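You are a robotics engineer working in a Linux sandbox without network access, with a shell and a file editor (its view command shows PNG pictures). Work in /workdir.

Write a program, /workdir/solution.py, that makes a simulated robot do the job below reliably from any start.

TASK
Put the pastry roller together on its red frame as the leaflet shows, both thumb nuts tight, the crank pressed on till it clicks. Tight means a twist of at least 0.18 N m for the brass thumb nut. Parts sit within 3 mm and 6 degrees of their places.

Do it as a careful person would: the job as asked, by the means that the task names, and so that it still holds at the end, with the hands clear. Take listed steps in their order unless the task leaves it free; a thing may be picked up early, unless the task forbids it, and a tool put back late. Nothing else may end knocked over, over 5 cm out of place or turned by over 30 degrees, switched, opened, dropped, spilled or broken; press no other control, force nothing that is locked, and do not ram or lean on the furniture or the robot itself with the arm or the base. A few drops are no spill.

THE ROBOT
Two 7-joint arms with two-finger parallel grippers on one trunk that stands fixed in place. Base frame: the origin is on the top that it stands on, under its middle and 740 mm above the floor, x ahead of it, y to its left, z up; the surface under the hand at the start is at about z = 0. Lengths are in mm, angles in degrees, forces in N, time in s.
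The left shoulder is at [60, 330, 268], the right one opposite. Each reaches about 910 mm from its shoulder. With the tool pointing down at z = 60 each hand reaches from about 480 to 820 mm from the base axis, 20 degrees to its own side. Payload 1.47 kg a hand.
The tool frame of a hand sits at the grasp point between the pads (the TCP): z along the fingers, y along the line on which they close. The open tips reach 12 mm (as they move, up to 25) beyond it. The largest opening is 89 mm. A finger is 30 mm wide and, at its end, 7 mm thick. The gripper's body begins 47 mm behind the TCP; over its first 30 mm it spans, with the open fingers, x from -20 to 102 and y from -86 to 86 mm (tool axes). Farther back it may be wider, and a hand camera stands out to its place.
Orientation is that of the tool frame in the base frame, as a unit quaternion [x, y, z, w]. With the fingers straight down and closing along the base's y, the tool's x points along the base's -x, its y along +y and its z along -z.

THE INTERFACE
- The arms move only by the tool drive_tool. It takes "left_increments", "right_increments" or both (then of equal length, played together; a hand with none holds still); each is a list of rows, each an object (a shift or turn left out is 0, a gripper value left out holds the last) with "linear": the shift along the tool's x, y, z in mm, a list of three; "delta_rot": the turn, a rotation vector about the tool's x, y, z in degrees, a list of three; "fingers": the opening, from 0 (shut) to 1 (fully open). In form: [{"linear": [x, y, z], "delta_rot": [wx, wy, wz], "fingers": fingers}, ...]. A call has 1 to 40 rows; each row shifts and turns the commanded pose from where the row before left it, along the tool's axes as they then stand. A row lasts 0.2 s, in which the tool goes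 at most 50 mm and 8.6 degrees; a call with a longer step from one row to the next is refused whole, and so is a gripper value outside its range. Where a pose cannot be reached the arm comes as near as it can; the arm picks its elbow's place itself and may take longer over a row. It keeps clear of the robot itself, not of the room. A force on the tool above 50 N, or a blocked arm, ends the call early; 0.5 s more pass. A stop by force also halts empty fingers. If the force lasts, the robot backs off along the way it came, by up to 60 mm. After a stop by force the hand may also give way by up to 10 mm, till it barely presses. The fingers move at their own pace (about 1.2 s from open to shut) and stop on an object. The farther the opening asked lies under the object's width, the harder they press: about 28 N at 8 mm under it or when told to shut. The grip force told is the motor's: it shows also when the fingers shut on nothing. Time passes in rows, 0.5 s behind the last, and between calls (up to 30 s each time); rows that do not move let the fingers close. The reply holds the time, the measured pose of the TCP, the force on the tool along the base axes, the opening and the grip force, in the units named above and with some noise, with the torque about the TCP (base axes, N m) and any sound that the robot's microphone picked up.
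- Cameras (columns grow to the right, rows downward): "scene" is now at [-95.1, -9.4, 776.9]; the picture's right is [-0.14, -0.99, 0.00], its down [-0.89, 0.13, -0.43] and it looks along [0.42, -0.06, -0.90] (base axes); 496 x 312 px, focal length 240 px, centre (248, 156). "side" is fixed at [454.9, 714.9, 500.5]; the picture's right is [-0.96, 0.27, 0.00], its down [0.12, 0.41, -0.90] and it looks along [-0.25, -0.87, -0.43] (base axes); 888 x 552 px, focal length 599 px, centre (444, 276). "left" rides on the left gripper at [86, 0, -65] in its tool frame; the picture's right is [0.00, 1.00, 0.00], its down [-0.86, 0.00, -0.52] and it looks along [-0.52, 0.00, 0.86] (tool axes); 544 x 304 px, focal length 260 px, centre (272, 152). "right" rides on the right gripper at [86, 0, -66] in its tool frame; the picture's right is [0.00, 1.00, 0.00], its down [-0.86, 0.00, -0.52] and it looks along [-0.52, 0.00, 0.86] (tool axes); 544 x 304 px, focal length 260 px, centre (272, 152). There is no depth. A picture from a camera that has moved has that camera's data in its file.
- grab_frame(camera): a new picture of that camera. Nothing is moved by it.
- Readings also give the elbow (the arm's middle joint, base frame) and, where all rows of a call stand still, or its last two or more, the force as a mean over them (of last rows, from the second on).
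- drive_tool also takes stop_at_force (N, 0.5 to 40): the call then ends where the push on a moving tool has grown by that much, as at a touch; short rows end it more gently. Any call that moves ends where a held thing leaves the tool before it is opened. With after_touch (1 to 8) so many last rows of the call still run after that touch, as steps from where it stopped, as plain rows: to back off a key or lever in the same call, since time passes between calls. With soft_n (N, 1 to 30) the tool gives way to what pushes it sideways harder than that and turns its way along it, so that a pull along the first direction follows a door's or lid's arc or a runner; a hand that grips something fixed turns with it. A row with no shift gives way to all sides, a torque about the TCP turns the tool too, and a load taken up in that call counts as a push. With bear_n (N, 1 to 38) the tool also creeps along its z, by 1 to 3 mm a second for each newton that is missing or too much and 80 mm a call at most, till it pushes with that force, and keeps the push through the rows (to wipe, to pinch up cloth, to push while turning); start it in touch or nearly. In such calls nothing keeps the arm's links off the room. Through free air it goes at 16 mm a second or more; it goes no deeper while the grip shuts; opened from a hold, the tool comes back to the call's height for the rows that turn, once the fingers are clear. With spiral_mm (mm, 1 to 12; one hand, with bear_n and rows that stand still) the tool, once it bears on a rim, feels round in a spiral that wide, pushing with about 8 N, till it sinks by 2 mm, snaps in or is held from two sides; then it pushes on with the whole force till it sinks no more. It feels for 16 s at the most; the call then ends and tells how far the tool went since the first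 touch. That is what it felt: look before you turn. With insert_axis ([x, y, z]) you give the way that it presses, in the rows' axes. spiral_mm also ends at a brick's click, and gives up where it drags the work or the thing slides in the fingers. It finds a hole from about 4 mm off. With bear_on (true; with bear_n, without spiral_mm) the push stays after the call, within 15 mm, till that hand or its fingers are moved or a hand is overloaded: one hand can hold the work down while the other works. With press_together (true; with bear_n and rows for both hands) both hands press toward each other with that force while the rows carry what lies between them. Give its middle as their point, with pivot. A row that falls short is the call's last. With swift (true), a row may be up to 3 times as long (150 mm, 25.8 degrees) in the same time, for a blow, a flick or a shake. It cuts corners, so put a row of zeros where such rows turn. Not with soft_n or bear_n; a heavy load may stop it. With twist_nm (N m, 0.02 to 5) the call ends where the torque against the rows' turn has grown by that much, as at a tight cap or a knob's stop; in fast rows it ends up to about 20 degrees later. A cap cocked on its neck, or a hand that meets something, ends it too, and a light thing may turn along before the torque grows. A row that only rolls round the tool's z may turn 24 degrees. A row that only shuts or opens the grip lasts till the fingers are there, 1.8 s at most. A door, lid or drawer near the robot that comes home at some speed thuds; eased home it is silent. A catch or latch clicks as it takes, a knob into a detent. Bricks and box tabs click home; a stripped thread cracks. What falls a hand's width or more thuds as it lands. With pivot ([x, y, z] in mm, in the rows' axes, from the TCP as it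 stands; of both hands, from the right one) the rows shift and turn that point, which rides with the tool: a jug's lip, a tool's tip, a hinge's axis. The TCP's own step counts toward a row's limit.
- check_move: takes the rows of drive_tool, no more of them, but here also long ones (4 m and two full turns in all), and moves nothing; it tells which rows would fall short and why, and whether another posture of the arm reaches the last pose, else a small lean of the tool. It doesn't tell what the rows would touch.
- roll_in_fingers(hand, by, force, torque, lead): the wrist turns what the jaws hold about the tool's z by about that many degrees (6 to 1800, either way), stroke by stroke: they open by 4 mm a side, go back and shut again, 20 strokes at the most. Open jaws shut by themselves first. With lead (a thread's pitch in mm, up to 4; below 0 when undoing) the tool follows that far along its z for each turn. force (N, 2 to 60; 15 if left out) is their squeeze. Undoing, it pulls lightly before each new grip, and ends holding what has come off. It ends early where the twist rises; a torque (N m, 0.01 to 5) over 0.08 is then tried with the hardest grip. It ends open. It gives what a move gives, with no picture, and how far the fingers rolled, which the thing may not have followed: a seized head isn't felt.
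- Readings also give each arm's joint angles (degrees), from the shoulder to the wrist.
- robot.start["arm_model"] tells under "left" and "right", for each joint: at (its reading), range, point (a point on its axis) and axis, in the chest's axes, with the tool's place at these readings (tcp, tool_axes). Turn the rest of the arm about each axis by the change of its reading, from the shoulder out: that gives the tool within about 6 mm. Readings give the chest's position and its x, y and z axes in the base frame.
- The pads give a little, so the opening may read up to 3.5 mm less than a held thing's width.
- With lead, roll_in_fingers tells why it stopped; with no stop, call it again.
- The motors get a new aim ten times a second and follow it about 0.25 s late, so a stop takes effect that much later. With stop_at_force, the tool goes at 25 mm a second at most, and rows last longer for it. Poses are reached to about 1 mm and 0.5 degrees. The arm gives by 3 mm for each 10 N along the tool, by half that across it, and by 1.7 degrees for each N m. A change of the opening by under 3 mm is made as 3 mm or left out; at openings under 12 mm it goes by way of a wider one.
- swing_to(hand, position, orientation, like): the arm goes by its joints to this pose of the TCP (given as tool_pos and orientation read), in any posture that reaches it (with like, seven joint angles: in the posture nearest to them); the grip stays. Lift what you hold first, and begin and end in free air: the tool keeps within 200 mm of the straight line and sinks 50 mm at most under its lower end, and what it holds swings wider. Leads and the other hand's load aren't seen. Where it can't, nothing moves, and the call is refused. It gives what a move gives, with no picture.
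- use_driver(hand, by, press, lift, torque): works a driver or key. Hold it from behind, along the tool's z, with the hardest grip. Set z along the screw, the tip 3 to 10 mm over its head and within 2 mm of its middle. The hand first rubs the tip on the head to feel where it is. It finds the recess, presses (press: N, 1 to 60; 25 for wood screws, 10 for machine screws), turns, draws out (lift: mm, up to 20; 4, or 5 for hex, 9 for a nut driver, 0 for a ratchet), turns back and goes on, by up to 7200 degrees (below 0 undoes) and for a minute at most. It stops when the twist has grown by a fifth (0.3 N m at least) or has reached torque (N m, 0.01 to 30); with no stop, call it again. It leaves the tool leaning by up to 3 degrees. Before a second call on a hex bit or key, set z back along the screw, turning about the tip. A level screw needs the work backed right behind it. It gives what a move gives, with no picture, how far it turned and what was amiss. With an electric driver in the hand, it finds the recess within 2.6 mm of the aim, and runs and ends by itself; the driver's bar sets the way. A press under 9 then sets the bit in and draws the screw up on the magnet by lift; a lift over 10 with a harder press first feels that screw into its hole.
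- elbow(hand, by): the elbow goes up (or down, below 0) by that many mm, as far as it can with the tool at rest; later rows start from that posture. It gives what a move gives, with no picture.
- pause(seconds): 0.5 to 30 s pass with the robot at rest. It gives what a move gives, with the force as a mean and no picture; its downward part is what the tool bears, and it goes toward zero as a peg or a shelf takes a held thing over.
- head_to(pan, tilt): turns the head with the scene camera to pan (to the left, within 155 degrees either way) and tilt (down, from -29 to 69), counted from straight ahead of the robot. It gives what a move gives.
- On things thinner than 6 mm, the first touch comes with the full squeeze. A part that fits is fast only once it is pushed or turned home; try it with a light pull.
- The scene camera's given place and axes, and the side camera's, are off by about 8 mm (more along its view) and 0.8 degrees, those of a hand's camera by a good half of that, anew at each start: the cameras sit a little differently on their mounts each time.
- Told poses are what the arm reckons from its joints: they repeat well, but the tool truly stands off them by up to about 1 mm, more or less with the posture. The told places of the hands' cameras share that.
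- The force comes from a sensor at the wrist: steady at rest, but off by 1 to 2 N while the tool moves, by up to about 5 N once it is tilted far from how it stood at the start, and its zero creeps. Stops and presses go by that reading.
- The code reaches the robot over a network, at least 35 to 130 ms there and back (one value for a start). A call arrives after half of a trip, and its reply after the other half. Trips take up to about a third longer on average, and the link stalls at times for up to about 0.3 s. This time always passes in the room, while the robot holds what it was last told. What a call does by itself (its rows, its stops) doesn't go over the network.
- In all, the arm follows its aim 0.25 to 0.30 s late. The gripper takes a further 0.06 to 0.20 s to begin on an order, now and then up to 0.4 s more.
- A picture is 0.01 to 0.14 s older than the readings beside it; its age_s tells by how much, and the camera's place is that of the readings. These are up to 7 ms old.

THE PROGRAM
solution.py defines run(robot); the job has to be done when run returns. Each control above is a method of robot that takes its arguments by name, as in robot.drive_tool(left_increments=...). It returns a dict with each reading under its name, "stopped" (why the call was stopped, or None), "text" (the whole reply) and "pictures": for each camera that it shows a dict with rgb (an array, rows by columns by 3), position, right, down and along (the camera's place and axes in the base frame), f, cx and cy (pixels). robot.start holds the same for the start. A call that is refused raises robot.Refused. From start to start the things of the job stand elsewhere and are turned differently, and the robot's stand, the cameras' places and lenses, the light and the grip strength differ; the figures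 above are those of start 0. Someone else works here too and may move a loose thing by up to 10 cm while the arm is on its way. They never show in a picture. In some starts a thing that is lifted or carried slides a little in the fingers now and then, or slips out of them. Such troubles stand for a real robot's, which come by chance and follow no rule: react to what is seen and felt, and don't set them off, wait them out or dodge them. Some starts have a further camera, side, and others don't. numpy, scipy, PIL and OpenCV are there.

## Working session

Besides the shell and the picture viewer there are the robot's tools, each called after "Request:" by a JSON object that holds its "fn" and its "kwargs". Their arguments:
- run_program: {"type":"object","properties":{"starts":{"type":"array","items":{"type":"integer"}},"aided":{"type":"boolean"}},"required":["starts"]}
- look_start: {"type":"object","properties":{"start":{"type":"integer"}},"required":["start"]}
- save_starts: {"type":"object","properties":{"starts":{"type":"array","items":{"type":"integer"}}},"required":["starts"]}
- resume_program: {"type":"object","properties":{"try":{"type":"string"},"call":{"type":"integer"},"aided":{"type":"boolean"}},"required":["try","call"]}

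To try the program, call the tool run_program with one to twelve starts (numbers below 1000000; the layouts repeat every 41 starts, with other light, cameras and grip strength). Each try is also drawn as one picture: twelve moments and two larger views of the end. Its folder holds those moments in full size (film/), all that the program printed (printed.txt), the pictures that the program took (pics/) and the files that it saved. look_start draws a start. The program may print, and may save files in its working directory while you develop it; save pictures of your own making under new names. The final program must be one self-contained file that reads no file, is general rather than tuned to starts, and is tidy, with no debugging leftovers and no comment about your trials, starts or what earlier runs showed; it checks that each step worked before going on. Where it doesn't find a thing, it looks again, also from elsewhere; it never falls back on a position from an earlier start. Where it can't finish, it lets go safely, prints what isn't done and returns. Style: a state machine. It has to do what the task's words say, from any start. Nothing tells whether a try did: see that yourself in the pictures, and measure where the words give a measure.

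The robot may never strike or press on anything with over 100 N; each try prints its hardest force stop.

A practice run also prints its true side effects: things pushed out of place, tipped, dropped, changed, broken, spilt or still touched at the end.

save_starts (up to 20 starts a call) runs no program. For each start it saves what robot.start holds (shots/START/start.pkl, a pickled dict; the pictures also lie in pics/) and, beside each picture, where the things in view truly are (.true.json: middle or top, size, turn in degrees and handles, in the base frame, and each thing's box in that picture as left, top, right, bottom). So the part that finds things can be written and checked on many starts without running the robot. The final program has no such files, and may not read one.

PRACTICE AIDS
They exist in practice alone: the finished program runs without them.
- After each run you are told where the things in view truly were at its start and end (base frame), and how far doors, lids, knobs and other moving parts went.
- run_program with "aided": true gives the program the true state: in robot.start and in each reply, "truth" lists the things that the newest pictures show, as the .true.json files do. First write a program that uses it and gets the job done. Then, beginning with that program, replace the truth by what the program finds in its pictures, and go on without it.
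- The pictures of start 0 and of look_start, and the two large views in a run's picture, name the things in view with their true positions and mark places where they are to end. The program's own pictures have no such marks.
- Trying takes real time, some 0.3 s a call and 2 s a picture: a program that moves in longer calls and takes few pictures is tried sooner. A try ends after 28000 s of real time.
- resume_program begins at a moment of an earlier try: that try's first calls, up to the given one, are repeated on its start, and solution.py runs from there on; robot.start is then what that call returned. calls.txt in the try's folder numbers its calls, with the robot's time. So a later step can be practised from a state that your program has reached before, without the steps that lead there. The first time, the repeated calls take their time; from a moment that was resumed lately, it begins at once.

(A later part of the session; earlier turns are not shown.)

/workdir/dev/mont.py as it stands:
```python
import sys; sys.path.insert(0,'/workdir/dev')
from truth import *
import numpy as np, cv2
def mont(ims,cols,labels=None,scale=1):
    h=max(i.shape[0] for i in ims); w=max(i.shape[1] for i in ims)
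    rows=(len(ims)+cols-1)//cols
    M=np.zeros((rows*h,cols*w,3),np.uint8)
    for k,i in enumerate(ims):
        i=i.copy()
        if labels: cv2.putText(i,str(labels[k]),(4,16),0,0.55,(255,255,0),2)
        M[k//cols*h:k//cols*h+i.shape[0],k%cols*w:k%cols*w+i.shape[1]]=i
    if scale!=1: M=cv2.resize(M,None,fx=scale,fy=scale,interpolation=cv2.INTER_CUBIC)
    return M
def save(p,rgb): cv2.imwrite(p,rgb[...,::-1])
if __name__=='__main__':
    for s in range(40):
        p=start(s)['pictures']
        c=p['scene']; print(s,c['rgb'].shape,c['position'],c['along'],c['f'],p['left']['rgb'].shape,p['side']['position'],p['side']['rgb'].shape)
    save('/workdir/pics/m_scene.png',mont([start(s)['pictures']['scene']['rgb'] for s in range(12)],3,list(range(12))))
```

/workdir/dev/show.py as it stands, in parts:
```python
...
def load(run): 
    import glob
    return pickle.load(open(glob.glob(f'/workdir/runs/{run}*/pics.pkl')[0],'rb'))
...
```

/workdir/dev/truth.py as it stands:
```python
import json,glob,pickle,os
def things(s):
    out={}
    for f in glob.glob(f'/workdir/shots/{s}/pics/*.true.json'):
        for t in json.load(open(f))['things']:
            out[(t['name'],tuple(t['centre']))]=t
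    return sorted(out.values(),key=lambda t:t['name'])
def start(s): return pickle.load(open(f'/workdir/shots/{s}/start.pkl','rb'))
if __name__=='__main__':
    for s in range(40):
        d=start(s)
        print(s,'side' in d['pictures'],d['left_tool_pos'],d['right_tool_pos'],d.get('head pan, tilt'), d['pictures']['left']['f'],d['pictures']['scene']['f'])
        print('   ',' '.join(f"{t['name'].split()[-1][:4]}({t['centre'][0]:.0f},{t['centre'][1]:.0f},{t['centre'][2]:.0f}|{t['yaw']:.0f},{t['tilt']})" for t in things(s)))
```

Request:
{"fn": "run_program", "kwargs": {"starts": [2,3,5,7,10,13,18,22,27,30]}}

```text
start 2: the program ran to its end; ended at 34 s after 19 calls; force stops 1, the hardest at 57 N; side effects: none; picture: runs/016_start2/film.png
truly, at the start (base frame, mm): bearing block middle [154.0, -195.0, 15.0], turned -41.0 degrees; bearing block middle [160.0, -102.0, 15.0], turned -127.0 degrees; roller spacer middle [466.0, -312.0, 5.0], turned 62.0 degrees; bearing block middle [205.0, -423.0, 15.0], turned -19.0 degrees; bearing block middle [181.0, 69.0, 15.0], turned -90.0 degrees; roller spacer middle [294.0, -84.0, 5.0], turned -16.0 degrees; wooden drive roller middle [361.0, -410.0, 18.0], turned -95.0 degrees; white top roller middle [358.0, -485.0, 18.0], turned -93.0 degrees; roller bridge middle [406.0, -71.0, 12.0], turned 139.0 degrees; feed chute middle [154.0, -530.0, 9.0], turned -99.0 degrees; brass thumb nut middle [159.0, -260.0, 9.0], turned -121.0 degrees; brass thumb nut middle [543.0, 75.0, 9.0], turned -157.0 degrees; roller crank middle [415.0, -575.0, 10.0], turned -15.0 degrees; pastry roller leaflet middle [622.0, -263.0, 133.0], turned -91.0 degrees
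truly, at the end (base frame, mm): bearing block middle [154.0, -195.0, 15.0], turned -41.0 degrees; bearing block middle [160.0, -102.0, 15.0], turned -127.0 degrees; roller spacer middle [466.0, -312.0, 5.0], turned 62.0 degrees; bearing block middle [205.0, -423.0, 15.0], turned -19.0 degrees; bearing block middle [181.0, 69.0, 15.0], turned -90.0 degrees; roller spacer middle [294.0, -84.0, 5.0], turned -16.0 degrees; wooden drive roller middle [361.0, -410.0, 18.0], turned -95.0 degrees; white top roller middle [358.0, -485.0, 18.0], turned -93.0 degrees; roller bridge middle [406.0, -71.0, 12.0], turned 139.0 degrees; feed chute middle [154.0, -530.0, 9.0], turned -99.0 degrees; brass thumb nut middle [159.0, -260.0, 9.0], turned -121.0 degrees; brass thumb nut middle [543.0, 75.0, 9.0], turned -157.0 degrees; roller crank middle [415.0, -575.0, 10.0], turned -15.0 degrees; yellow stamp plunger middle [440.0, 510.0, 34.0], turned -90.0 degrees; orange stamp plunger middle [360.0, 510.0, 34.0], turned -70.0 degrees; green stamp plunger middle [280.0, 510.0, 34.0], turned -78.0 degrees
   try: main(SPY)
         ~~~~^^^^^
  File "solution.py", line 913, in main
    park(arm)
    ~~~~^^^^^
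  File "solution.py", line 893, in park
    arm.go(*arm.arc(flat(300,s*700,320,180+s*58)@FINGERS_DOWN,300))
    ~~~~~~^^^^^^^^^^^^^^^^^^^^^^^^^^^^^^^^^^^^^^^^^^^^^^^^^^^^^^^^^
  File "solution.py", line 821, in go
    raise Trouble(f"the {self.hand} arm: {self.stopped or 'a pose is out of reach'}")
<run_path>.Trouble: the left arm: stopped in row 40 (left hand): the force on the tool passed its limit at 57 N (the readings are from after the stop); the commanded pose is now the measured one
<run_path>.Trouble: the left arm: stopped in row 40 (left hand): the force on the tool passed its limit at 57 N (the readings are from after the stop); the commanded pose is now the measured one
real 49 cpu 1

start 3: the program ran to its end; ended at 32 s after 15 calls; force stops 1, the hardest at 56 N; side effects: none; picture: runs/016_start3/film.png
truly, at the start (base frame, mm): bearing block middle [249.0, -205.0, 15.0], turned 116.0 degrees; bearing block middle [352.0, -115.0, 15.0], turned 89.0 degrees; roller spacer middle [188.0, -415.0, 5.0], turned 85.0 degrees; bearing block middle [219.0, -43.0, 15.0], turned 63.0 degrees; bearing block middle [433.0, -294.0, 15.0], turned -115.0 degrees; roller spacer middle [138.0, -249.0, 5.0], turned -178.0 degrees; wooden drive roller middle [335.0, -510.0, 18.0], turned -79.0 degrees; white top roller middle [407.0, -596.0, 18.0], turned -96.0 degrees; roller bridge middle [466.0, -176.0, 12.0], turned -90.0 degrees; feed chute middle [97.0, -622.0, 9.0], turned 54.0 degrees; brass thumb nut middle [561.0, -95.0, 9.0], turned 106.0 degrees; brass thumb nut middle [289.0, -148.0, 9.0], turned 26.0 degrees; roller crank middle [335.0, -693.0, 10.0], turned 2.0 degrees; yellow stamp shell middle [360.0, 70.0, 17.0],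 turned -90.0 degrees; green stamp shell middle [440.0, 70.0, 17.0], turned -100.0 degrees; orange stamp shell middle [280.0, 70.0, 17.0], turned -82.0 degrees
truly, at the end (base frame, mm): bearing block middle [249.0, -205.0, 15.0], turned 116.0 degrees; bearing block middle [352.0, -115.0, 15.0], turned 89.0 degrees; roller spacer middle [188.0, -415.0, 5.0], turned 85.0 degrees; bearing block middle [219.0, -43.0, 15.0], turned 63.0 degrees; bearing block middle [433.0, -294.0, 15.0], turned -115.0 degrees; roller spacer middle [138.0, -249.0, 5.0], turned -178.0 degrees; wooden drive roller middle [335.0, -510.0, 18.0], turned -79.0 degrees; white top roller middle [407.0, -596.0, 18.0], turned -96.0 degrees; roller bridge middle [466.0, -176.0, 12.0], turned -90.0 degrees; feed chute middle [97.0, -622.0, 9.0], turned 54.0 degrees; brass thumb nut middle [561.0, -95.0, 9.0], turned 106.0 degrees; brass thumb nut middle [289.0, -148.0, 9.0], turned 26.0 degrees; roller crank middle [335.0, -693.0, 10.0], turned 2.0 degrees; yellow stamp plunger middle [440.0, 410.0, 34.0], turned -90.0 degrees; orange stamp plunger middle [360.0, 410.0, 34.0], turned -70.0 degrees; green stamp button middle [450.0, 312.0, 10.0], turned -90.0 degrees
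   try: main(SPY)
         ~~~~^^^^^
  File "solution.py", line 913, in main
    park(arm)
    ~~~~^^^^^
  File "solution.py", line 893, in park
    arm.go(*arm.arc(flat(300,s*700,320,180+s*58)@FINGERS_DOWN,300))
    ~~~~~~^^^^^^^^^^^^^^^^^^^^^^^^^^^^^^^^^^^^^^^^^^^^^^^^^^^^^^^^^
  File "solution.py", line 821, in go
    raise Trouble(f"the {self.hand} arm: {self.stopped or 'a pose is out of reach'}")
<run_path>.Trouble: the left arm: stopped in row 38 (left hand): the force on the tool passed its limit at 56 N (the readings are from after the stop); the commanded pose is now the measured one
<run_path>.Trouble: the left arm: stopped in row 38 (left hand): the force on the tool passed its limit at 56 N (the readings are from after the stop); the commanded pose is now the measured one
real 45 cpu 1

start 5: the program ran to its end; ended at 48 s after 26 calls; force stops 0; side effects: none; picture: runs/016_start5/film.png
truly, at the start (base frame, mm): bearing block middle [173.0, -123.0, 15.0], turned 128.0 degrees; bearing block middle [208.0, 153.0, 15.0], turned -69.0 degrees; roller spacer middle [174.0, 64.0, 5.0], turned -120.0 degrees; bearing block middle [433.0, -113.0, 15.0], turned 160.0 degrees; bearing block middle [380.0, 147.0, 15.0], turned -58.0 degrees; roller spacer middle [386.0, 71.0, 5.0], turned 2.0 degrees; wooden drive roller middle [374.0, -266.0, 18.0], turned -85.0 degrees; white top roller middle [354.0, -338.0, 18.0], turned -81.0 degrees; roller bridge middle [484.0, 151.0, 12.0], turned -91.0 degrees; feed chute middle [518.0, -500.0, 9.0], turned -75.0 degrees; brass thumb nut middle [416.0, -27.0, 9.0], turned -163.0 degrees; brass thumb nut middle [210.0, -61.0, 9.0], turned 155.0 degrees; roller crank middle [323.0, -423.0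, 10.0], turned 3.0 degrees; pink tiffin tier middle [325.0, -610.0, 15.0], turned 0.0 degrees; blue tiffin lid middle [325.0, -738.0, 14.0], turned 0.0 degrees; green tiffin tier middle [145.0, -610.0, 15.0], turned 0.0 degrees
truly, at the end (base frame, mm): bearing block middle [173.0, -123.0, 15.0], turned 128.0 degrees; bearing block middle [208.0, 153.0, 15.0], turned -69.0 degrees; roller spacer middle [174.0, 64.0, 5.0], turned -120.0 degrees; bearing block middle [433.0, -113.0, 15.0], turned 160.0 degrees; bearing block middle [380.0, 147.0, 15.0], turned -58.0 degrees; roller spacer middle [386.0, 71.0, 5.0], turned 2.0 degrees; wooden drive roller middle [374.0, -266.0, 18.0], turned -85.0 degrees; white top roller middle [354.0, -338.0, 18.0], turned -81.0 degrees; roller bridge middle [484.0, 151.0, 12.0], turned -91.0 degrees; feed chute middle [518.0, -500.0, 9.0], turned -75.0 degrees; brass thumb nut middle [416.0, -27.0, 9.0], turned -163.0 degrees; brass thumb nut middle [210.0, -61.0, 9.0], turned 155.0 degrees; roller crank middle [323.0, -423.0, 10.0], turned 3.0 degrees; orange stamp plunger middle [360.0, 660.0, 34.0], turned -70.0 degrees; blue tiffin lid middle [325.0, -738.0, 14.0], turned 0.0 degrees; pink tiffin tier middle [325.0, -610.0, 15.0], turned 0.0 degrees
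[ 339.09 -109.98    0.49] -0.013629063258486847 0.7828572632341898 [ 3.29  2.16  8.35  0.09  0.01 -0.18] [ 4.45  0.57  7.82  0.03  0.06 -0.08]
real 65 cpu 2

start 7: the program ran to its end; ended at 51 s after 26 calls; force stops 0; side effects: none; picture: runs/016_start7/film.png
truly, at the start (base frame, mm): bearing block middle [308.0, 179.0, 15.0], turned -6.0 degrees; bearing block middle [153.0, 188.0, 15.0], turned -179.0 degrees; roller spacer middle [433.0, -147.0, 5.0], turned 161.0 degrees; bearing block middle [213.0, -82.0, 15.0], turned -178.0 degrees; bearing block middle [417.0, -39.0, 15.0], turned 40.0 degrees; roller spacer middle [543.0, 197.0, 5.0], turned 173.0 degrees; wooden drive roller middle [392.0, -234.0, 18.0], turned -96.0 degrees; white top roller middle [399.0, -302.0, 18.0], turned -86.0 degrees; roller bridge middle [463.0, 150.0, 12.0], turned 92.0 degrees; feed chute middle [119.0, -170.0, 9.0], turned -79.0 degrees; brass thumb nut middle [335.0, 72.0, 9.0], turned -174.0 degrees; brass thumb nut middle [421.0, 19.0, 9.0], turned -114.0 degrees; roller crank middle [491.0, -388.0, 10.0], turned -18.0 degrees; pastry roller leaflet middle [624.0, -74.0, 133.0], turned -91.0 degrees; pink tiffin tier middle [325.0, -560.0, 15.0], turned 0.0 degrees; blue tiffin lid middle [325.0, -688.0, 14.0], turned 0.0 degrees
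truly, at the end (base frame, mm): bearing block middle [308.0, 179.0, 15.0], turned -6.0 degrees; bearing block middle [153.0, 188.0, 15.0], turned -179.0 degrees; roller spacer middle [433.0, -147.0, 5.0], turned 161.0 degrees; bearing block middle [213.0, -82.0, 15.0], turned -178.0 degrees; bearing block middle [417.0, -39.0, 15.0], turned 40.0 degrees; roller spacer middle [543.0, 197.0, 5.0], turned 173.0 degrees; wooden drive roller middle [392.0, -234.0, 18.0], turned -96.0 degrees; white top roller middle [399.0, -302.0, 18.0], turned -86.0 degrees; roller bridge middle [463.0, 150.0, 12.0], turned 92.0 degrees; feed chute middle [119.0, -170.0, 9.0], turned -79.0 degrees; brass thumb nut middle [335.0, 72.0, 9.0], turned -174.0 degrees; brass thumb nut middle [421.0, 19.0, 9.0], turned -114.0 degrees; roller crank middle [491.0, -388.0, 10.0], turned -18.0 degrees; green stamp plunger middle [280.0, 710.0, 34.0], turned -78.0 degrees; orange stamp plunger middle [360.0, 710.0, 34.0], turned -70.0 degrees; blue tiffin lid middle [325.0, -688.0, 14.0], turned 0.0 degrees
[339.6  -59.93  -0.68] -0.16920259304825466 0.7232466515210504 [-2.45 -5.16 -1.83 -0.13 -0.35 -0.12] [-4.06  3.04 -0.66  0.4   0.37 -0.37]
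real 76 cpu 2

start 10: the program ran to its end; ended at 48 s after 26 calls; force stops 0; side effects: none; picture: runs/016_start10/film.png
truly, at the start (base frame, mm): bearing block middle [172.0, 239.0, 15.0], turned 8.0 degrees; bearing block middle [87.0, 8.0, 15.0], turned -151.0 degrees; roller spacer middle [300.0, 72.0, 5.0], turned 69.0 degrees; bearing block middle [394.0, -170.0, 15.0], turned -3.0 degrees; bearing block middle [150.0, 18.0, 15.0], turned 41.0 degrees; roller spacer middle [81.0, 122.0, 5.0], turned 167.0 degrees; wooden drive roller middle [333.0, -257.0, 18.0], turned -74.0 degrees; white top roller middle [353.0, -346.0, 18.0], turned -85.0 degrees; roller bridge middle [475.0, 195.0, 12.0], turned 8.0 degrees; feed chute middle [98.0, -177.0, 9.0], turned 153.0 degrees; brass thumb nut middle [148.0, -72.0, 9.0], turned -90.0 degrees; brass thumb nut middle [339.0, 11.0, 9.0], turned 173.0 degrees; roller crank middle [238.0, -444.0, 10.0], turned 14.0 degrees; pastry roller leaflet middle [563.0, -148.0, 133.0], turned -91.0 degrees; pink tiffin tier middle [275.0, -610.0, 15.0], turned 0.0 degrees
truly, at the end (base frame, mm): bearing block middle [172.0, 239.0, 15.0], turned 8.0 degrees; bearing block middle [87.0, 8.0, 15.0], turned -151.0 degrees; roller spacer middle [300.0, 72.0, 5.0], turned 69.0 degrees; bearing block middle [394.0, -170.0, 15.0], turned -3.0 degrees; bearing block middle [150.0, 18.0, 15.0], turned 41.0 degrees; roller spacer middle [81.0, 122.0, 5.0], turned 167.0 degrees; wooden drive roller middle [333.0, -257.0, 18.0], turned -74.0 degrees; white top roller middle [353.0, -346.0, 18.0], turned -85.0 degrees; roller bridge middle [475.0, 195.0, 12.0], turned 8.0 degrees; feed chute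 middle [98.0, -177.0, 9.0], turned 153.0 degrees; brass thumb nut middle [148.0, -72.0, 9.0], turned -90.0 degrees; brass thumb nut middle [339.0, 11.0, 9.0], turned 173.0 degrees; roller crank middle [238.0, -444.0, 10.0], turned 14.0 degrees; orange stamp plunger middle [310.0, 660.0, 34.0], turned -70.0 degrees; green stamp plunger middle [230.0, 660.0, 34.0], turned -78.0 degrees; blue tiffin lid middle [275.0, -738.0, 14.0], turned 0.0 degrees
[ 290.29 -109.97   -1.1 ] -0.4769587507504815 0.775079473848693 [ 2.96  1.26 -1.58 -0.08 -0.05  0.32] [ 1.56  0.92 -1.41 -0.14 -0.38  0.51]
real 71 cpu 2

start 13: the program ran to its end; ended at 52 s after 26 calls; force stops 0; side effects: none; picture: runs/016_start13/film.png
truly, at the start (base frame, mm): bearing block middle [182.0, 79.0, 15.0], turned 129.0 degrees; bearing block middle [76.0, 101.0, 15.0], turned 22.0 degrees; roller spacer middle [158.0, -90.0, 5.0], turned -113.0 degrees; bearing block middle [386.0, -121.0, 15.0], turned 62.0 degrees; bearing block middle [325.0, 147.0, 15.0], turned -169.0 degrees; roller spacer middle [183.0, -181.0, 5.0], turned -84.0 degrees; wooden drive roller middle [340.0, -220.0, 18.0], turned -90.0 degrees; white top roller middle [336.0, -296.0, 18.0], turned -94.0 degrees; roller bridge middle [339.0, 238.0, 12.0], turned -169.0 degrees; feed chute middle [180.0, -274.0, 9.0], turned -125.0 degrees; brass thumb nut middle [148.0, -22.0, 9.0], turned -128.0 degrees; brass thumb nut middle [311.0, 84.0, 9.0], turned 80.0 degrees; roller crank middle [303.0, -379.0, 10.0], turned -24.0 degrees; pastry roller leaflet middle [570.0, -63.0, 133.0], turned -91.0 degrees; pink tiffin tier middle [275.0, -560.0, 15.0], turned 0.0 degrees; blue tiffin lid middle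 [275.0, -688.0, 14.0], turned 0.0 degrees
truly, at the end (base frame, mm): bearing block middle [182.0, 79.0, 15.0], turned 129.0 degrees; bearing block middle [76.0, 101.0, 15.0], turned 22.0 degrees; roller spacer middle [158.0, -90.0, 5.0], turned -113.0 degrees; bearing block middle [386.0, -121.0, 15.0], turned 62.0 degrees; bearing block middle [325.0, 147.0, 15.0], turned -169.0 degrees; roller spacer middle [183.0, -181.0, 5.0], turned -84.0 degrees; wooden drive roller middle [340.0, -220.0, 18.0], turned -90.0 degrees; white top roller middle [336.0, -296.0, 18.0], turned -94.0 degrees; roller bridge middle [339.0, 238.0, 12.0], turned -169.0 degrees; feed chute middle [180.0, -274.0, 9.0], turned -125.0 degrees; brass thumb nut middle [148.0, -22.0, 9.0], turned -128.0 degrees; brass thumb nut middle [311.0, 84.0, 9.0], turned 80.0 degrees; roller crank middle [303.0, -379.0, 10.0], turned -24.0 degrees; blue tiffin lid middle [275.0, -688.0, 14.0], turned 0.0 degrees; tiffin carrier leaflet middle [519.0, -820.0, 133.0], turned -90.0 degrees; pink tiffin tier middle [275.0, -560.0, 15.0], turned 0.0 degrees
[290.62 -59.97   0.1 ] 0.18332886414477753 0.7942406190614479 [-2.46 -2.66 -0.49 -0.41  0.04 -1.18] [-4.4  -2.19 -0.29 -0.01  0.42 -0.59]
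real 74 cpu 2

start 18: the program ran to its end; ended at 48 s after 26 calls; force stops 0; side effects: none; picture: runs/016_start18/film.png
truly, at the start (base frame, mm): bearing block middle [82.0, -95.0, 15.0], turned 120.0 degrees; bearing block middle [438.0, -91.0, 15.0], turned 37.0 degrees; roller spacer middle [202.0, -145.0, 5.0], turned 38.0 degrees; bearing block middle [167.0, 186.0, 15.0], turned 155.0 degrees; bearing block middle [265.0, 246.0, 15.0], turned 113.0 degrees; roller spacer middle [359.0, 292.0, 5.0], turned 3.0 degrees; wooden drive roller middle [356.0, -212.0, 18.0], turned -86.0 degrees; white top roller middle [361.0, -293.0, 18.0], turned -91.0 degrees; roller bridge middle [541.0, 221.0, 12.0], turned 156.0 degrees; feed chute middle [34.0, -233.0, 9.0], turned 175.0 degrees; brass thumb nut middle [183.0, 354.0, 9.0], turned -14.0 degrees; brass thumb nut middle [168.0, -26.0, 9.0], turned 22.0 degrees; roller crank middle [351.0, -382.0, 10.0], turned -6.0 degrees; pink tiffin tier middle [325.0, -560.0, 15.0], turned 0.0 degrees; pastry roller leaflet middle [607.0, -89.0, 133.0], turned -91.0 degrees; blue tiffin lid middle [325.0, -688.0, 14.0], turned 0.0 degrees
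truly, at the end (base frame, mm): bearing block middle [82.0, -95.0, 15.0], turned 120.0 degrees; bearing block middle [438.0, -91.0, 15.0], turned 37.0 degrees; roller spacer middle [202.0, -145.0, 5.0], turned 38.0 degrees; bearing block middle [167.0, 186.0, 15.0], turned 155.0 degrees; bearing block middle [265.0, 246.0, 15.0], turned 113.0 degrees; roller spacer middle [359.0, 292.0, 5.0], turned 3.0 degrees; wooden drive roller middle [356.0, -212.0, 18.0], turned -86.0 degrees; white top roller middle [361.0, -293.0, 18.0], turned -91.0 degrees; roller bridge middle [541.0, 221.0, 12.0], turned 156.0 degrees; feed chute middle [34.0, -233.0, 9.0], turned 175.0 degrees; brass thumb nut middle [168.0, -26.0, 9.0], turned 22.0 degrees; roller crank middle [351.0, -382.0, 10.0], turned -6.0 degrees; green stamp plunger middle [280.0, 710.0, 34.0], turned -78.0 degrees; orange stamp plunger middle [360.0, 710.0, 34.0], turned -70.0 degrees; blue tiffin lid middle [325.0, -688.0, 14.0], turned 0.0 degrees; yellow stamp plunger middle [440.0, 710.0, 34.0], turned -90.0 degrees
[341.36 -60.64  -0.48] -0.01730037961341636 0.6804004416089146 [ 2.73  2.88  0.77  0.03  0.46 -0.15] [ 2.17  1.14 -1.28  0.32  0.03 -0.15]
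real 68 cpu 2

start 22: the program ran to its end; ended at 34 s after 20 calls; force stops 1, the hardest at 58 N; side effects: none; picture: runs/016_start22/film.png
truly, at the start (base frame, mm): bearing block middle [544.0, -18.0, 15.0], turned -148.0 degrees; bearing block middle [128.0, -204.0, 15.0], turned 144.0 degrees; roller spacer middle [193.0, 43.0, 5.0], turned 81.0 degrees; bearing block middle [203.0, -244.0, 15.0], turned -153.0 degrees; bearing block middle [279.0, 15.0, 15.0], turned -48.0 degrees; roller spacer middle [347.0, -100.0, 5.0], turned -180.0 degrees; wooden drive roller middle [347.0, -402.0, 18.0], turned -95.0 degrees; white top roller middle [381.0, -489.0, 18.0], turned -77.0 degrees; roller bridge middle [405.0, 26.0, 12.0], turned 65.0 degrees; feed chute middle [134.0, -555.0, 9.0], turned 141.0 degrees; brass thumb nut middle [390.0, -102.0, 9.0], turned -103.0 degrees; brass thumb nut middle [114.0, -73.0, 9.0], turned -28.0 degrees; roller crank middle [346.0, -583.0, 10.0], turned 0.0 degrees; yellow stamp shell middle [360.0, 170.0, 17.0], turned -90.0 degrees; pastry roller leaflet middle [601.0, -296.0, 133.0], turned -88.0 degrees; green stamp shell middle [440.0, 170.0, 17.0], turned -100.0 degrees
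truly, at the end (base frame, mm): bearing block middle [544.0, -18.0, 15.0], turned -148.0 degrees; bearing block middle [128.0, -204.0, 15.0], turned 144.0 degrees; roller spacer middle [193.0, 43.0, 5.0], turned 81.0 degrees; bearing block middle [203.0, -244.0, 15.0], turned -153.0 degrees; bearing block middle [279.0, 15.0, 15.0], turned -48.0 degrees; roller spacer middle [347.0, -100.0, 5.0], turned -180.0 degrees; wooden drive roller middle [347.0, -402.0, 18.0], turned -95.0 degrees; white top roller middle [381.0, -489.0, 18.0], turned -77.0 degrees; roller bridge middle [405.0, 26.0, 12.0], turned 65.0 degrees; feed chute middle [134.0, -555.0, 9.0], turned 141.0 degrees; brass thumb nut middle [390.0, -102.0, 9.0], turned -103.0 degrees; brass thumb nut middle [114.0, -73.0, 9.0], turned -28.0 degrees; roller crank middle [346.0, -583.0, 10.0], turned 0.0 degrees; pink tiffin tier middle [325.0, -760.0, 15.0], turned 0.0 degrees; green tiffin tier middle [145.0, -760.0, 15.0], turned 0.0 degrees; orange stamp button middle [450.0, 340.0, 10.0], turned -90.0 degrees
    try: main(SPY)
         ~~~~^^^^^
  File "solution.py", line 913, in main
    park(arm)
    ~~~~^^^^^
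  File "solution.py", line 893, in park
    arm.go(*arm.arc(flat(300,s*700,320,180+s*58)@FINGERS_DOWN,300))
    ~~~~~~^^^^^^^^^^^^^^^^^^^^^^^^^^^^^^^^^^^^^^^^^^^^^^^^^^^^^^^^^
  File "solution.py", line 821, in go
    raise Trouble(f"the {self.hand} arm: {self.stopped or 'a pose is out of reach'}")
<run_path>.Trouble: the left arm: stopped in row 3 (left hand): the force on the tool passed its limit at 58 N (the readings are from after the stop); the commanded pose is now the measured one
<run_path>.Trouble: the left arm: stopped in row 3 (left hand): the force on the tool passed its limit at 58 N (the readings are from after the stop); the commanded pose is now the measured one
real 49 cpu 1

start 27: the program ran to its end; ended at 35 s after 20 calls; force stops 1, the hardest at 57 N; side effects: none; picture: runs/016_start27/film.png
truly, at the start (base frame, mm): bearing block middle [406.0, -258.0, 15.0], turned -161.0 degrees; bearing block middle [239.0, -151.0, 15.0], turned 146.0 degrees; roller spacer middle [212.0, -329.0, 5.0], turned 118.0 degrees; bearing block middle [448.0, -127.0, 15.0], turned -101.0 degrees; bearing block middle [192.0, -257.0, 15.0], turned 135.0 degrees; roller spacer middle [164.0, -93.0, 5.0], turned 34.0 degrees; wooden drive roller middle [364.0, -405.0, 18.0], turned -95.0 degrees; white top roller middle [353.0, -482.0, 18.0], turned -94.0 degrees; roller bridge middle [594.0, 32.0, 12.0], turned -158.0 degrees; feed chute middle [174.0, -476.0, 9.0], turned -121.0 degrees; brass thumb nut middle [333.0, 91.0, 9.0], turned 31.0 degrees; brass thumb nut middle [388.0, -108.0, 9.0], turned -8.0 degrees; roller crank middle [492.0, -578.0, 10.0], turned -18.0 degrees; pastry roller leaflet middle [613.0, -255.0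, 133.0], turned -93.0 degrees; orange stamp shell middle [280.0, 170.0, 17.0], turned -82.0 degrees; yellow stamp shell middle [360.0, 170.0, 17.0], turned -90.0 degrees
truly, at the end (base frame, mm): bearing block middle [406.0, -258.0, 15.0], turned -161.0 degrees; bearing block middle [239.0, -151.0, 15.0], turned 146.0 degrees; roller spacer middle [212.0, -329.0, 5.0], turned 118.0 degrees; bearing block middle [448.0, -127.0, 15.0], turned -101.0 degrees; bearing block middle [192.0, -257.0, 15.0], turned 135.0 degrees; roller spacer middle [164.0, -93.0, 5.0], turned 34.0 degrees; wooden drive roller middle [364.0, -405.0, 18.0], turned -95.0 degrees; white top roller middle [353.0, -482.0, 18.0], turned -94.0 degrees; roller bridge middle [594.0, 32.0, 12.0], turned -158.0 degrees; feed chute middle [174.0, -476.0, 9.0], turned -121.0 degrees; brass thumb nut middle [333.0, 91.0, 9.0], turned 31.0 degrees; brass thumb nut middle [388.0, -108.0, 9.0], turned -8.0 degrees; roller crank middle [492.0, -578.0, 10.0], turned -18.0 degrees; yellow stamp plunger middle [440.0, 510.0, 34.0], turned -90.0 degrees; green stamp plunger middle [280.0, 510.0, 34.0], turned -78.0 degrees; pink tiffin tier middle [325.0, -760.0, 15.0], turned 0.0 degrees
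    try: main(SPY)
         ~~~~^^^^^
  File "solution.py", line 913, in main
    park(arm)
    ~~~~^^^^^
  File "solution.py", line 893, in park
    arm.go(*arm.arc(flat(300,s*700,320,180+s*58)@FINGERS_DOWN,300))
    ~~~~~~^^^^^^^^^^^^^^^^^^^^^^^^^^^^^^^^^^^^^^^^^^^^^^^^^^^^^^^^^
  File "solution.py", line 821, in go
    raise Trouble(f"the {self.hand} arm: {self.stopped or 'a pose is out of reach'}")
<run_path>.Trouble: the left arm: stopped in row 2 (left hand): the force on the tool passed its limit at 57 N (the readings are from after the stop); the commanded pose is now the measured one
<run_path>.Trouble: the left arm: stopped in row 2 (left hand): the force on the tool passed its limit at 57 N (the readings are from after the stop); the commanded pose is now the measured one
real 51 cpu 1

start 30: the program ran to its end; ended at 52 s after 26 calls; force stops 0; side effects: none; picture: runs/016_start30/film.png
truly, at the start (base frame, mm): bearing block middle [296.0, 227.0, 15.0], turned 134.0 degrees; bearing block middle [22.0, 112.0, 15.0], turned 92.0 degrees; roller spacer middle [210.0, 135.0, 5.0], turned -141.0 degrees; bearing block middle [173.0, -61.0, 15.0], turned 167.0 degrees; bearing block middle [181.0, 253.0, 15.0], turned 115.0 degrees; roller spacer middle [397.0, 1.0, 5.0], turned 164.0 degrees; wooden drive roller middle [354.0, -161.0, 18.0], turned -96.0 degrees; white top roller middle [305.0, -243.0, 18.0], turned -79.0 degrees; roller bridge middle [462.0, 271.0, 12.0], turned 180.0 degrees; feed chute middle [107.0, -199.0, 9.0], turned -160.0 degrees; brass thumb nut middle [402.0, 164.0, 9.0], turned -164.0 degrees; brass thumb nut middle [372.0, 330.0, 9.0], turned -94.0 degrees; roller crank middle [358.0, -345.0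, 10.0], turned -2.0 degrees; pastry roller leaflet middle [566.0, -8.0, 133.0], turned -90.0 degrees; pink tiffin tier middle [275.0, -510.0, 15.0], turned 0.0 degrees; blue tiffin lid middle [275.0, -638.0, 14.0], turned 0.0 degrees
truly, at the end (base frame, mm): bearing block middle [296.0, 227.0, 15.0], turned 134.0 degrees; bearing block middle [22.0, 112.0, 15.0], turned 92.0 degrees; roller spacer middle [210.0, 135.0, 5.0], turned -141.0 degrees; bearing block middle [173.0, -61.0, 15.0], turned 167.0 degrees; bearing block middle [181.0, 253.0, 15.0], turned 115.0 degrees; roller spacer middle [397.0, 1.0, 5.0], turned 164.0 degrees; wooden drive roller middle [354.0, -161.0, 18.0], turned -96.0 degrees; white top roller middle [305.0, -243.0, 18.0], turned -79.0 degrees; roller bridge middle [462.0, 271.0, 12.0], turned 180.0 degrees; feed chute middle [107.0, -199.0, 9.0], turned -160.0 degrees; brass thumb nut middle [402.0, 164.0, 9.0], turned -164.0 degrees; brass thumb nut middle [372.0, 330.0, 9.0], turned -94.0 degrees; roller crank middle [358.0, -345.0, 10.0], turned -2.0 degrees; orange stamp plunger middle [310.0, 760.0, 34.0], turned -70.0 degrees; green stamp plunger middle [230.0, 760.0, 34.0], turned -78.0 degrees; blue tiffin lid middle [275.0, -638.0, 14.0], turned 0.0 degrees
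[290.67  -9.26  -0.2 ] -0.03096979959376169 0.8007402450289496 [-6.88  0.61 -0.41  0.47  0.33 -0.08] [ 2.49 -0.01  3.28  0.1  -0.14  0.09]
real 65 cpu 2
```

```bash
cd /workdir; for d in runs/016_*; do echo $d; cut -c1-200 $d/out.txt; done
```

```text
runs/016_start10
[(array([ 278.31, -111.57,   80.05]), np.float64(0.8918430883103203)), (array([ 272.74, -134.23,   81.1 ]), np.float64(0.34189621136826903))]
left (np.float64(-116.00000000000001), 0, 0, np.float64(0.031167066473490646))
left (np.float64(-26.0), 90, 0, np.float64(0.0010757564414884643))
left (np.float64(62.0), 180, 0, np.float64(0.007671823862964726))
right (np.float64(132.0), 90, 0, np.float64(0.09467099781803635))
right (np.float64(44.0), 180, 0, np.float64(0.0011855479723691224))
right (np.float64(-44.0), -90, 0, np.float64(0.0010682744566290704))
[ 290.29 -109.97   -1.1 ] -0.4769587507504815 0.775079473848693 [ 2.96  1.26 -1.58 -0.08 -0.05  0.32] [ 1.56  0.92 -1.41 -0.14 -0.38  0.51]
real 71 cpu 2
runs/016_start13
[(array([272.56, -58.83,  81.25]), np.float64(0.7547295955406428)), (array([269.85, -19.03,  80.94]), np.float64(0.2506194319378242))]
left (np.float64(-118.00000000000001), 0, 0, np.float64(0.005475449631315407))
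left (np.float64(-28.0), 90, 0, np.float64(2.262821561434575e-07))
left (np.float64(59.99999999999999), 180, 0, np.float64(0.00032849953215765654))
right (np.float64(50.0), 180, 0, np.float64(0.0022339178532878794))
right (np.float64(-36.0), -90, 0, np.float64(0.007561018261621966))
right (np.float64(-126.0), 0, 0, np.float64(0.0044568893511810845))
[290.62 -59.97   0.1 ] 0.18332886414477753 0.7942406190614479 [-2.46 -2.66 -0.49 -0.41  0.04 -1.18] [-4.4  -2.19 -0.29 -0.01  0.42 -0.59]
real 74 cpu 2
runs/016_start18
[(array([331.36, -62.92,  80.67]), np.float64(0.7477932271690659)), (array([331.31, -22.54,  80.84]), np.float64(0.3278042350511252))]
left (np.float64(-124.0), 0, 0, np.float64(0.33716745811472404))
left (np.float64(-34.0), 90, 0, np.float64(0.0004918967017755507))
left (np.float64(54.0), 180, 0, np.float64(0.007283765292561192))
right (np.float64(132.0), 90, 0, np.float64(0.09404484942394983))
right (np.float64(44.0), 180, 0, np.float64(0.002936284025140481))
right (np.float64(-44.0), -90, 0, np.float64(0.0008034565270437159))
[341.36 -60.64  -0.48] -0.01730037961341636 0.6804004416089146 [ 2.73  2.88  0.77  0.03  0.46 -0.15] [ 2.17  1.14 -1.28  0.32  0.03 -0.15]
real 68 cpu 2
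runs/016_start2
[(array([ 328.94, -263.88,   82.57]), np.float64(0.8065312473838863))]
left (np.float64(-114.00000000000001), 0, 0, np.float64(0.018654325609186975))
left (np.float64(-24.000000000000004), 90, 0, np.float64(0.35471345726249676))
left (np.float64(64.0), 180, 0, np.float64(0.17922571807961396))
  [19] TEXT stopped in row 40 (left hand): the force on the tool passed its limit at 57 N (the readings are from after the stop); the commanded pose is now the measured one
Traceback (most recent call last):
  File "solution.py", line 877, in run
    try: main(SPY)
         ~~~~^^^^^
  File "solution.py", line 913, in main
    park(arm)
    ~~~~^^^^^
  File "solution.py", line 893, in park
    arm.go(*arm.arc(flat(300,s*700,320,180+s*58)@FINGERS_DOWN,300))
    ~~~~~~^^^^^^^^^^^^^^^^^^^^^^^^^^^^^^^^^^^^^^^^^^^^^^^^^^^^^^^^^
  File "solution.py", line 821, in go
    raise Trouble(f"the {self.hand} arm: {self.stopped or 'a pose is out of reach'}")
<run_path>.Trouble: the left arm: stopped in row 40 (left hand): the force on the tool passed its limit at 57 N (the readings are from after the stop); the commanded pose is now the measured one
real 49 cpu 1
runs/016_start22
[(array([ 327.76, -259.38,   79.38]), np.float64(0.7958506947361199))]
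left (np.float64(-114.00000000000001), 0, 0, np.float64(0.005630843914698727))
left (np.float64(-24.000000000000004), 90, 0, np.float64(0.18205950988767172))
left (np.float64(64.0), 180, 0, np.float64(0.07491494592319617))
  [20] TEXT stopped in row 3 (left hand): the force on the tool passed its limit at 58 N (the readings are from after the stop); the commanded pose is now the measured one
Traceback (most recent call last):
  File "solution.py", line 877, in run
    try: main(SPY)
         ~~~~^^^^^
  File "solution.py", line 913, in main
    park(arm)
    ~~~~^^^^^
  File "solution.py", line 893, in park
    arm.go(*arm.arc(flat(300,s*700,320,180+s*58)@FINGERS_DOWN,300))
    ~~~~~~^^^^^^^^^^^^^^^^^^^^^^^^^^^^^^^^^^^^^^^^^^^^^^^^^^^^^^^^^
  File "solution.py", line 821, in go
    raise Trouble(f"the {self.hand} arm: {self.stopped or 'a pose is out of reach'}")
<run_path>.Trouble: the left arm: stopped in row 3 (left hand): the force on the tool passed its limit at 58 N (the readings are from after the stop); the commanded pose is now the measured one
real 49 cpu 1
runs/016_start27
[(array([ 329.19, -261.31,   83.76]), np.float64(0.7486807375109248))]
left (np.float64(-114.00000000000001), 0, 0, np.float64(0.005885665028628294))
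left (np.float64(-24.000000000000004), 90, 0, np.float64(0.26054950907576496))
left (np.float64(64.0), 180, 0, np.float64(0.11735363625123836))
  [20] TEXT stopped in row 2 (left hand): the force on the tool passed its limit at 57 N (the readings are from after the stop); the commanded pose is now the measured one
Traceback (most recent call last):
  File "solution.py", line 877, in run
    try: main(SPY)
         ~~~~^^^^^
  File "solution.py", line 913, in main
    park(arm)
    ~~~~^^^^^
  File "solution.py", line 893, in park
    arm.go(*arm.arc(flat(300,s*700,320,180+s*58)@FINGERS_DOWN,300))
    ~~~~~~^^^^^^^^^^^^^^^^^^^^^^^^^^^^^^^^^^^^^^^^^^^^^^^^^^^^^^^^^
  File "solution.py", line 821, in go
    raise Trouble(f"the {self.hand} arm: {self.stopped or 'a pose is out of reach'}")
<run_path>.Trouble: the left arm: stopped in row 2 (left hand): the force on the tool passed its limit at 57 N (the readings are from after the stop); the commanded pose is now the measured one
real 51 cpu 1
runs/016_start3
[(array([ 321.39, -367.53,   79.84]), np.float64(0.49845101343331033))]
left (np.float64(150.0), -90, -15, np.float64(1.1139831747511078))
  [15] TEXT stopped in row 38 (left hand): the force on the tool passed its limit at 56 N (the readings are from after the stop); the commanded pose is now the measured one
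Traceback (most recent call last):
  File "solution.py", line 877, in run
    try: main(SPY)
         ~~~~^^^^^
  File "solution.py", line 913, in main
    park(arm)
    ~~~~^^^^^
  File "solution.py", line 893, in park
    arm.go(*arm.arc(flat(300,s*700,320,180+s*58)@FINGERS_DOWN,300))
    ~~~~~~^^^^^^^^^^^^^^^^^^^^^^^^^^^^^^^^^^^^^^^^^^^^^^^^^^^^^^^^^
  File "solution.py", line 821, in go
    raise Trouble(f"the {self.hand} arm: {self.stopped or 'a pose is out of reach'}")
<run_path>.Trouble: the left arm: stopped in row 38 (left hand): the force on the tool passed its limit at 56 N (the readings are from after the stop); the commanded pose is now the measured one
real 45 cpu 1
runs/016_start30
[(array([271.18, -12.24,  80.95]), np.float64(0.5193754538098223)), (array([270.46,  11.75,  80.23]), np.float64(0.40538091955079003))]
left (np.float64(-119.99999999999999), 0, 0, np.float64(0.0011000637375849687))
left (np.float64(-29.999999999999996), 90, 0, np.float64(0.008140723414199113))
left (np.float64(58.00000000000001), 180, 0, np.float64(0.009807140338489978))
right (np.float64(56.0), 180, 0, np.float64(0.007909813131832437))
right (np.float64(-32.0), -90, 0, np.float64(0.004629265605567593))
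right (np.float64(-122.0), 0, 0, np.float64(0.0003919405613956038))
[290.67  -9.26  -0.2 ] -0.03096979959376169 0.8007402450289496 [-6.88  0.61 -0.41  0.47  0.33 -0.08] [ 2.49 -0.01  3.28  0.1  -0.14  0.09]
real 65 cpu 2
runs/016_start5
[(array([ 328.03, -111.59,   81.64]), np.float64(0.6578116228947204)), (array([ 327.56, -145.34,   80.74]), np.float64(0.4711744187833188))]
left (np.float64(-119.99999999999999), 0, 0, np.float64(0.0006896009166605929))
left (np.float64(-29.999999999999996), 90, 0, np.float64(0.006131858732229701))
left (np.float64(58.00000000000001), 180, 0, np.float64(0.0011075284374438938))
right (np.float64(128.0), 90, 0, np.float64(0.014896141320188535))
right (np.float64(38.0), 180, 0, np.float64(2.8379557045288704e-05))
right (np.float64(-50.0), -90, 0, np.float64(0.0023637754915731843))
[ 339.09 -109.98    0.49] -0.013629063258486847 0.7828572632341898 [ 3.29  2.16  8.35  0.09  0.01 -0.18] [ 4.45  0.57  7.82  0.03  0.06 -0.08]
real 65 cpu 2
runs/016_start7
[(array([320.17, -55.3 ,  80.47]), np.float64(0.810732518213342)), (array([319.9 , -18.26,  80.68]), np.float64(0.3294784682658463))]
left (np.float64(-122.0), 0, 0, np.float64(0.04233135588785774))
left (np.float64(-34.0), 90, 0, np.float64(0.34614867170472596))
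left (np.float64(54.0), 180, 0, np.float64(0.4250956395334728))
right (np.float64(46.0), 180, 0, np.float64(0.003393432251478779))
right (np.float64(-42.0), -90, 0, np.float64(0.0009802213154035569))
right (np.float64(-132.0), 0, 0, np.float64(0.07881034897015006))
[339.6  -59.93  -0.68] -0.16920259304825466 0.7232466515210504 [-2.45 -5.16 -1.83 -0.13 -0.35 -0.12] [-4.06  3.04 -0.66  0.4   0.37 -0.37]
real 76 cpu 2
```

View /workdir/runs/016_start3/film.png

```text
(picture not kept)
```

```bash
cd /workdir && python3 - <<'E'
import pickle
for s in (2,3,22,27):
    c=pickle.load(open(f'/workdir/runs/016_start{s}/log.pkl','rb'))[-1][3]
    print(s,c['left_tool_pos'],c['left_contact_force'],c['left_ft_torque'],c['left_joint angles'])
import sys; sys.path.insert(0,'/workdir/dev')
from mont import *
save('pics/a.png',mont([cv2.resize(start(s)['pictures'][c]['rgb'],(640,400)) for s,c in ((3,'scene'),(3,'side'),(2,'scene'),(22,'scene'),(27,'scene'),(11,'scene'))],3))
E
```

```text
2 [417.3, 625.8, 304.8] [0.4, 0.2, -2.5] [-0.04, 0.08, 0.03] [3.7, -4.9, -39.1, 108.7, -8.4, 74.6, 6.4]
3 [522.9, 514.2, 297.2] [0.5, 0.6, 0.8] [-0.05, 0.04, 0.03] [-10.3, 1.3, -8.9, 104.9, -5.9, 70.9, 37.5]
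22 [411.2, 629.9, 309.8] [0.1, 0.2, 1.4] [-0.07, 0.01, 0.01] [-3.7, -5.0, -32.1, 108.6, -9.5, 75.2, 5.5]
27 [415.7, 628.3, 308.0] [0.5, 0.0, 0.5] [-0.02, 0.06, 0.04] [-3.7, -4.3, -32.1, 108.1, -8.7, 75.2, 5.1]
```

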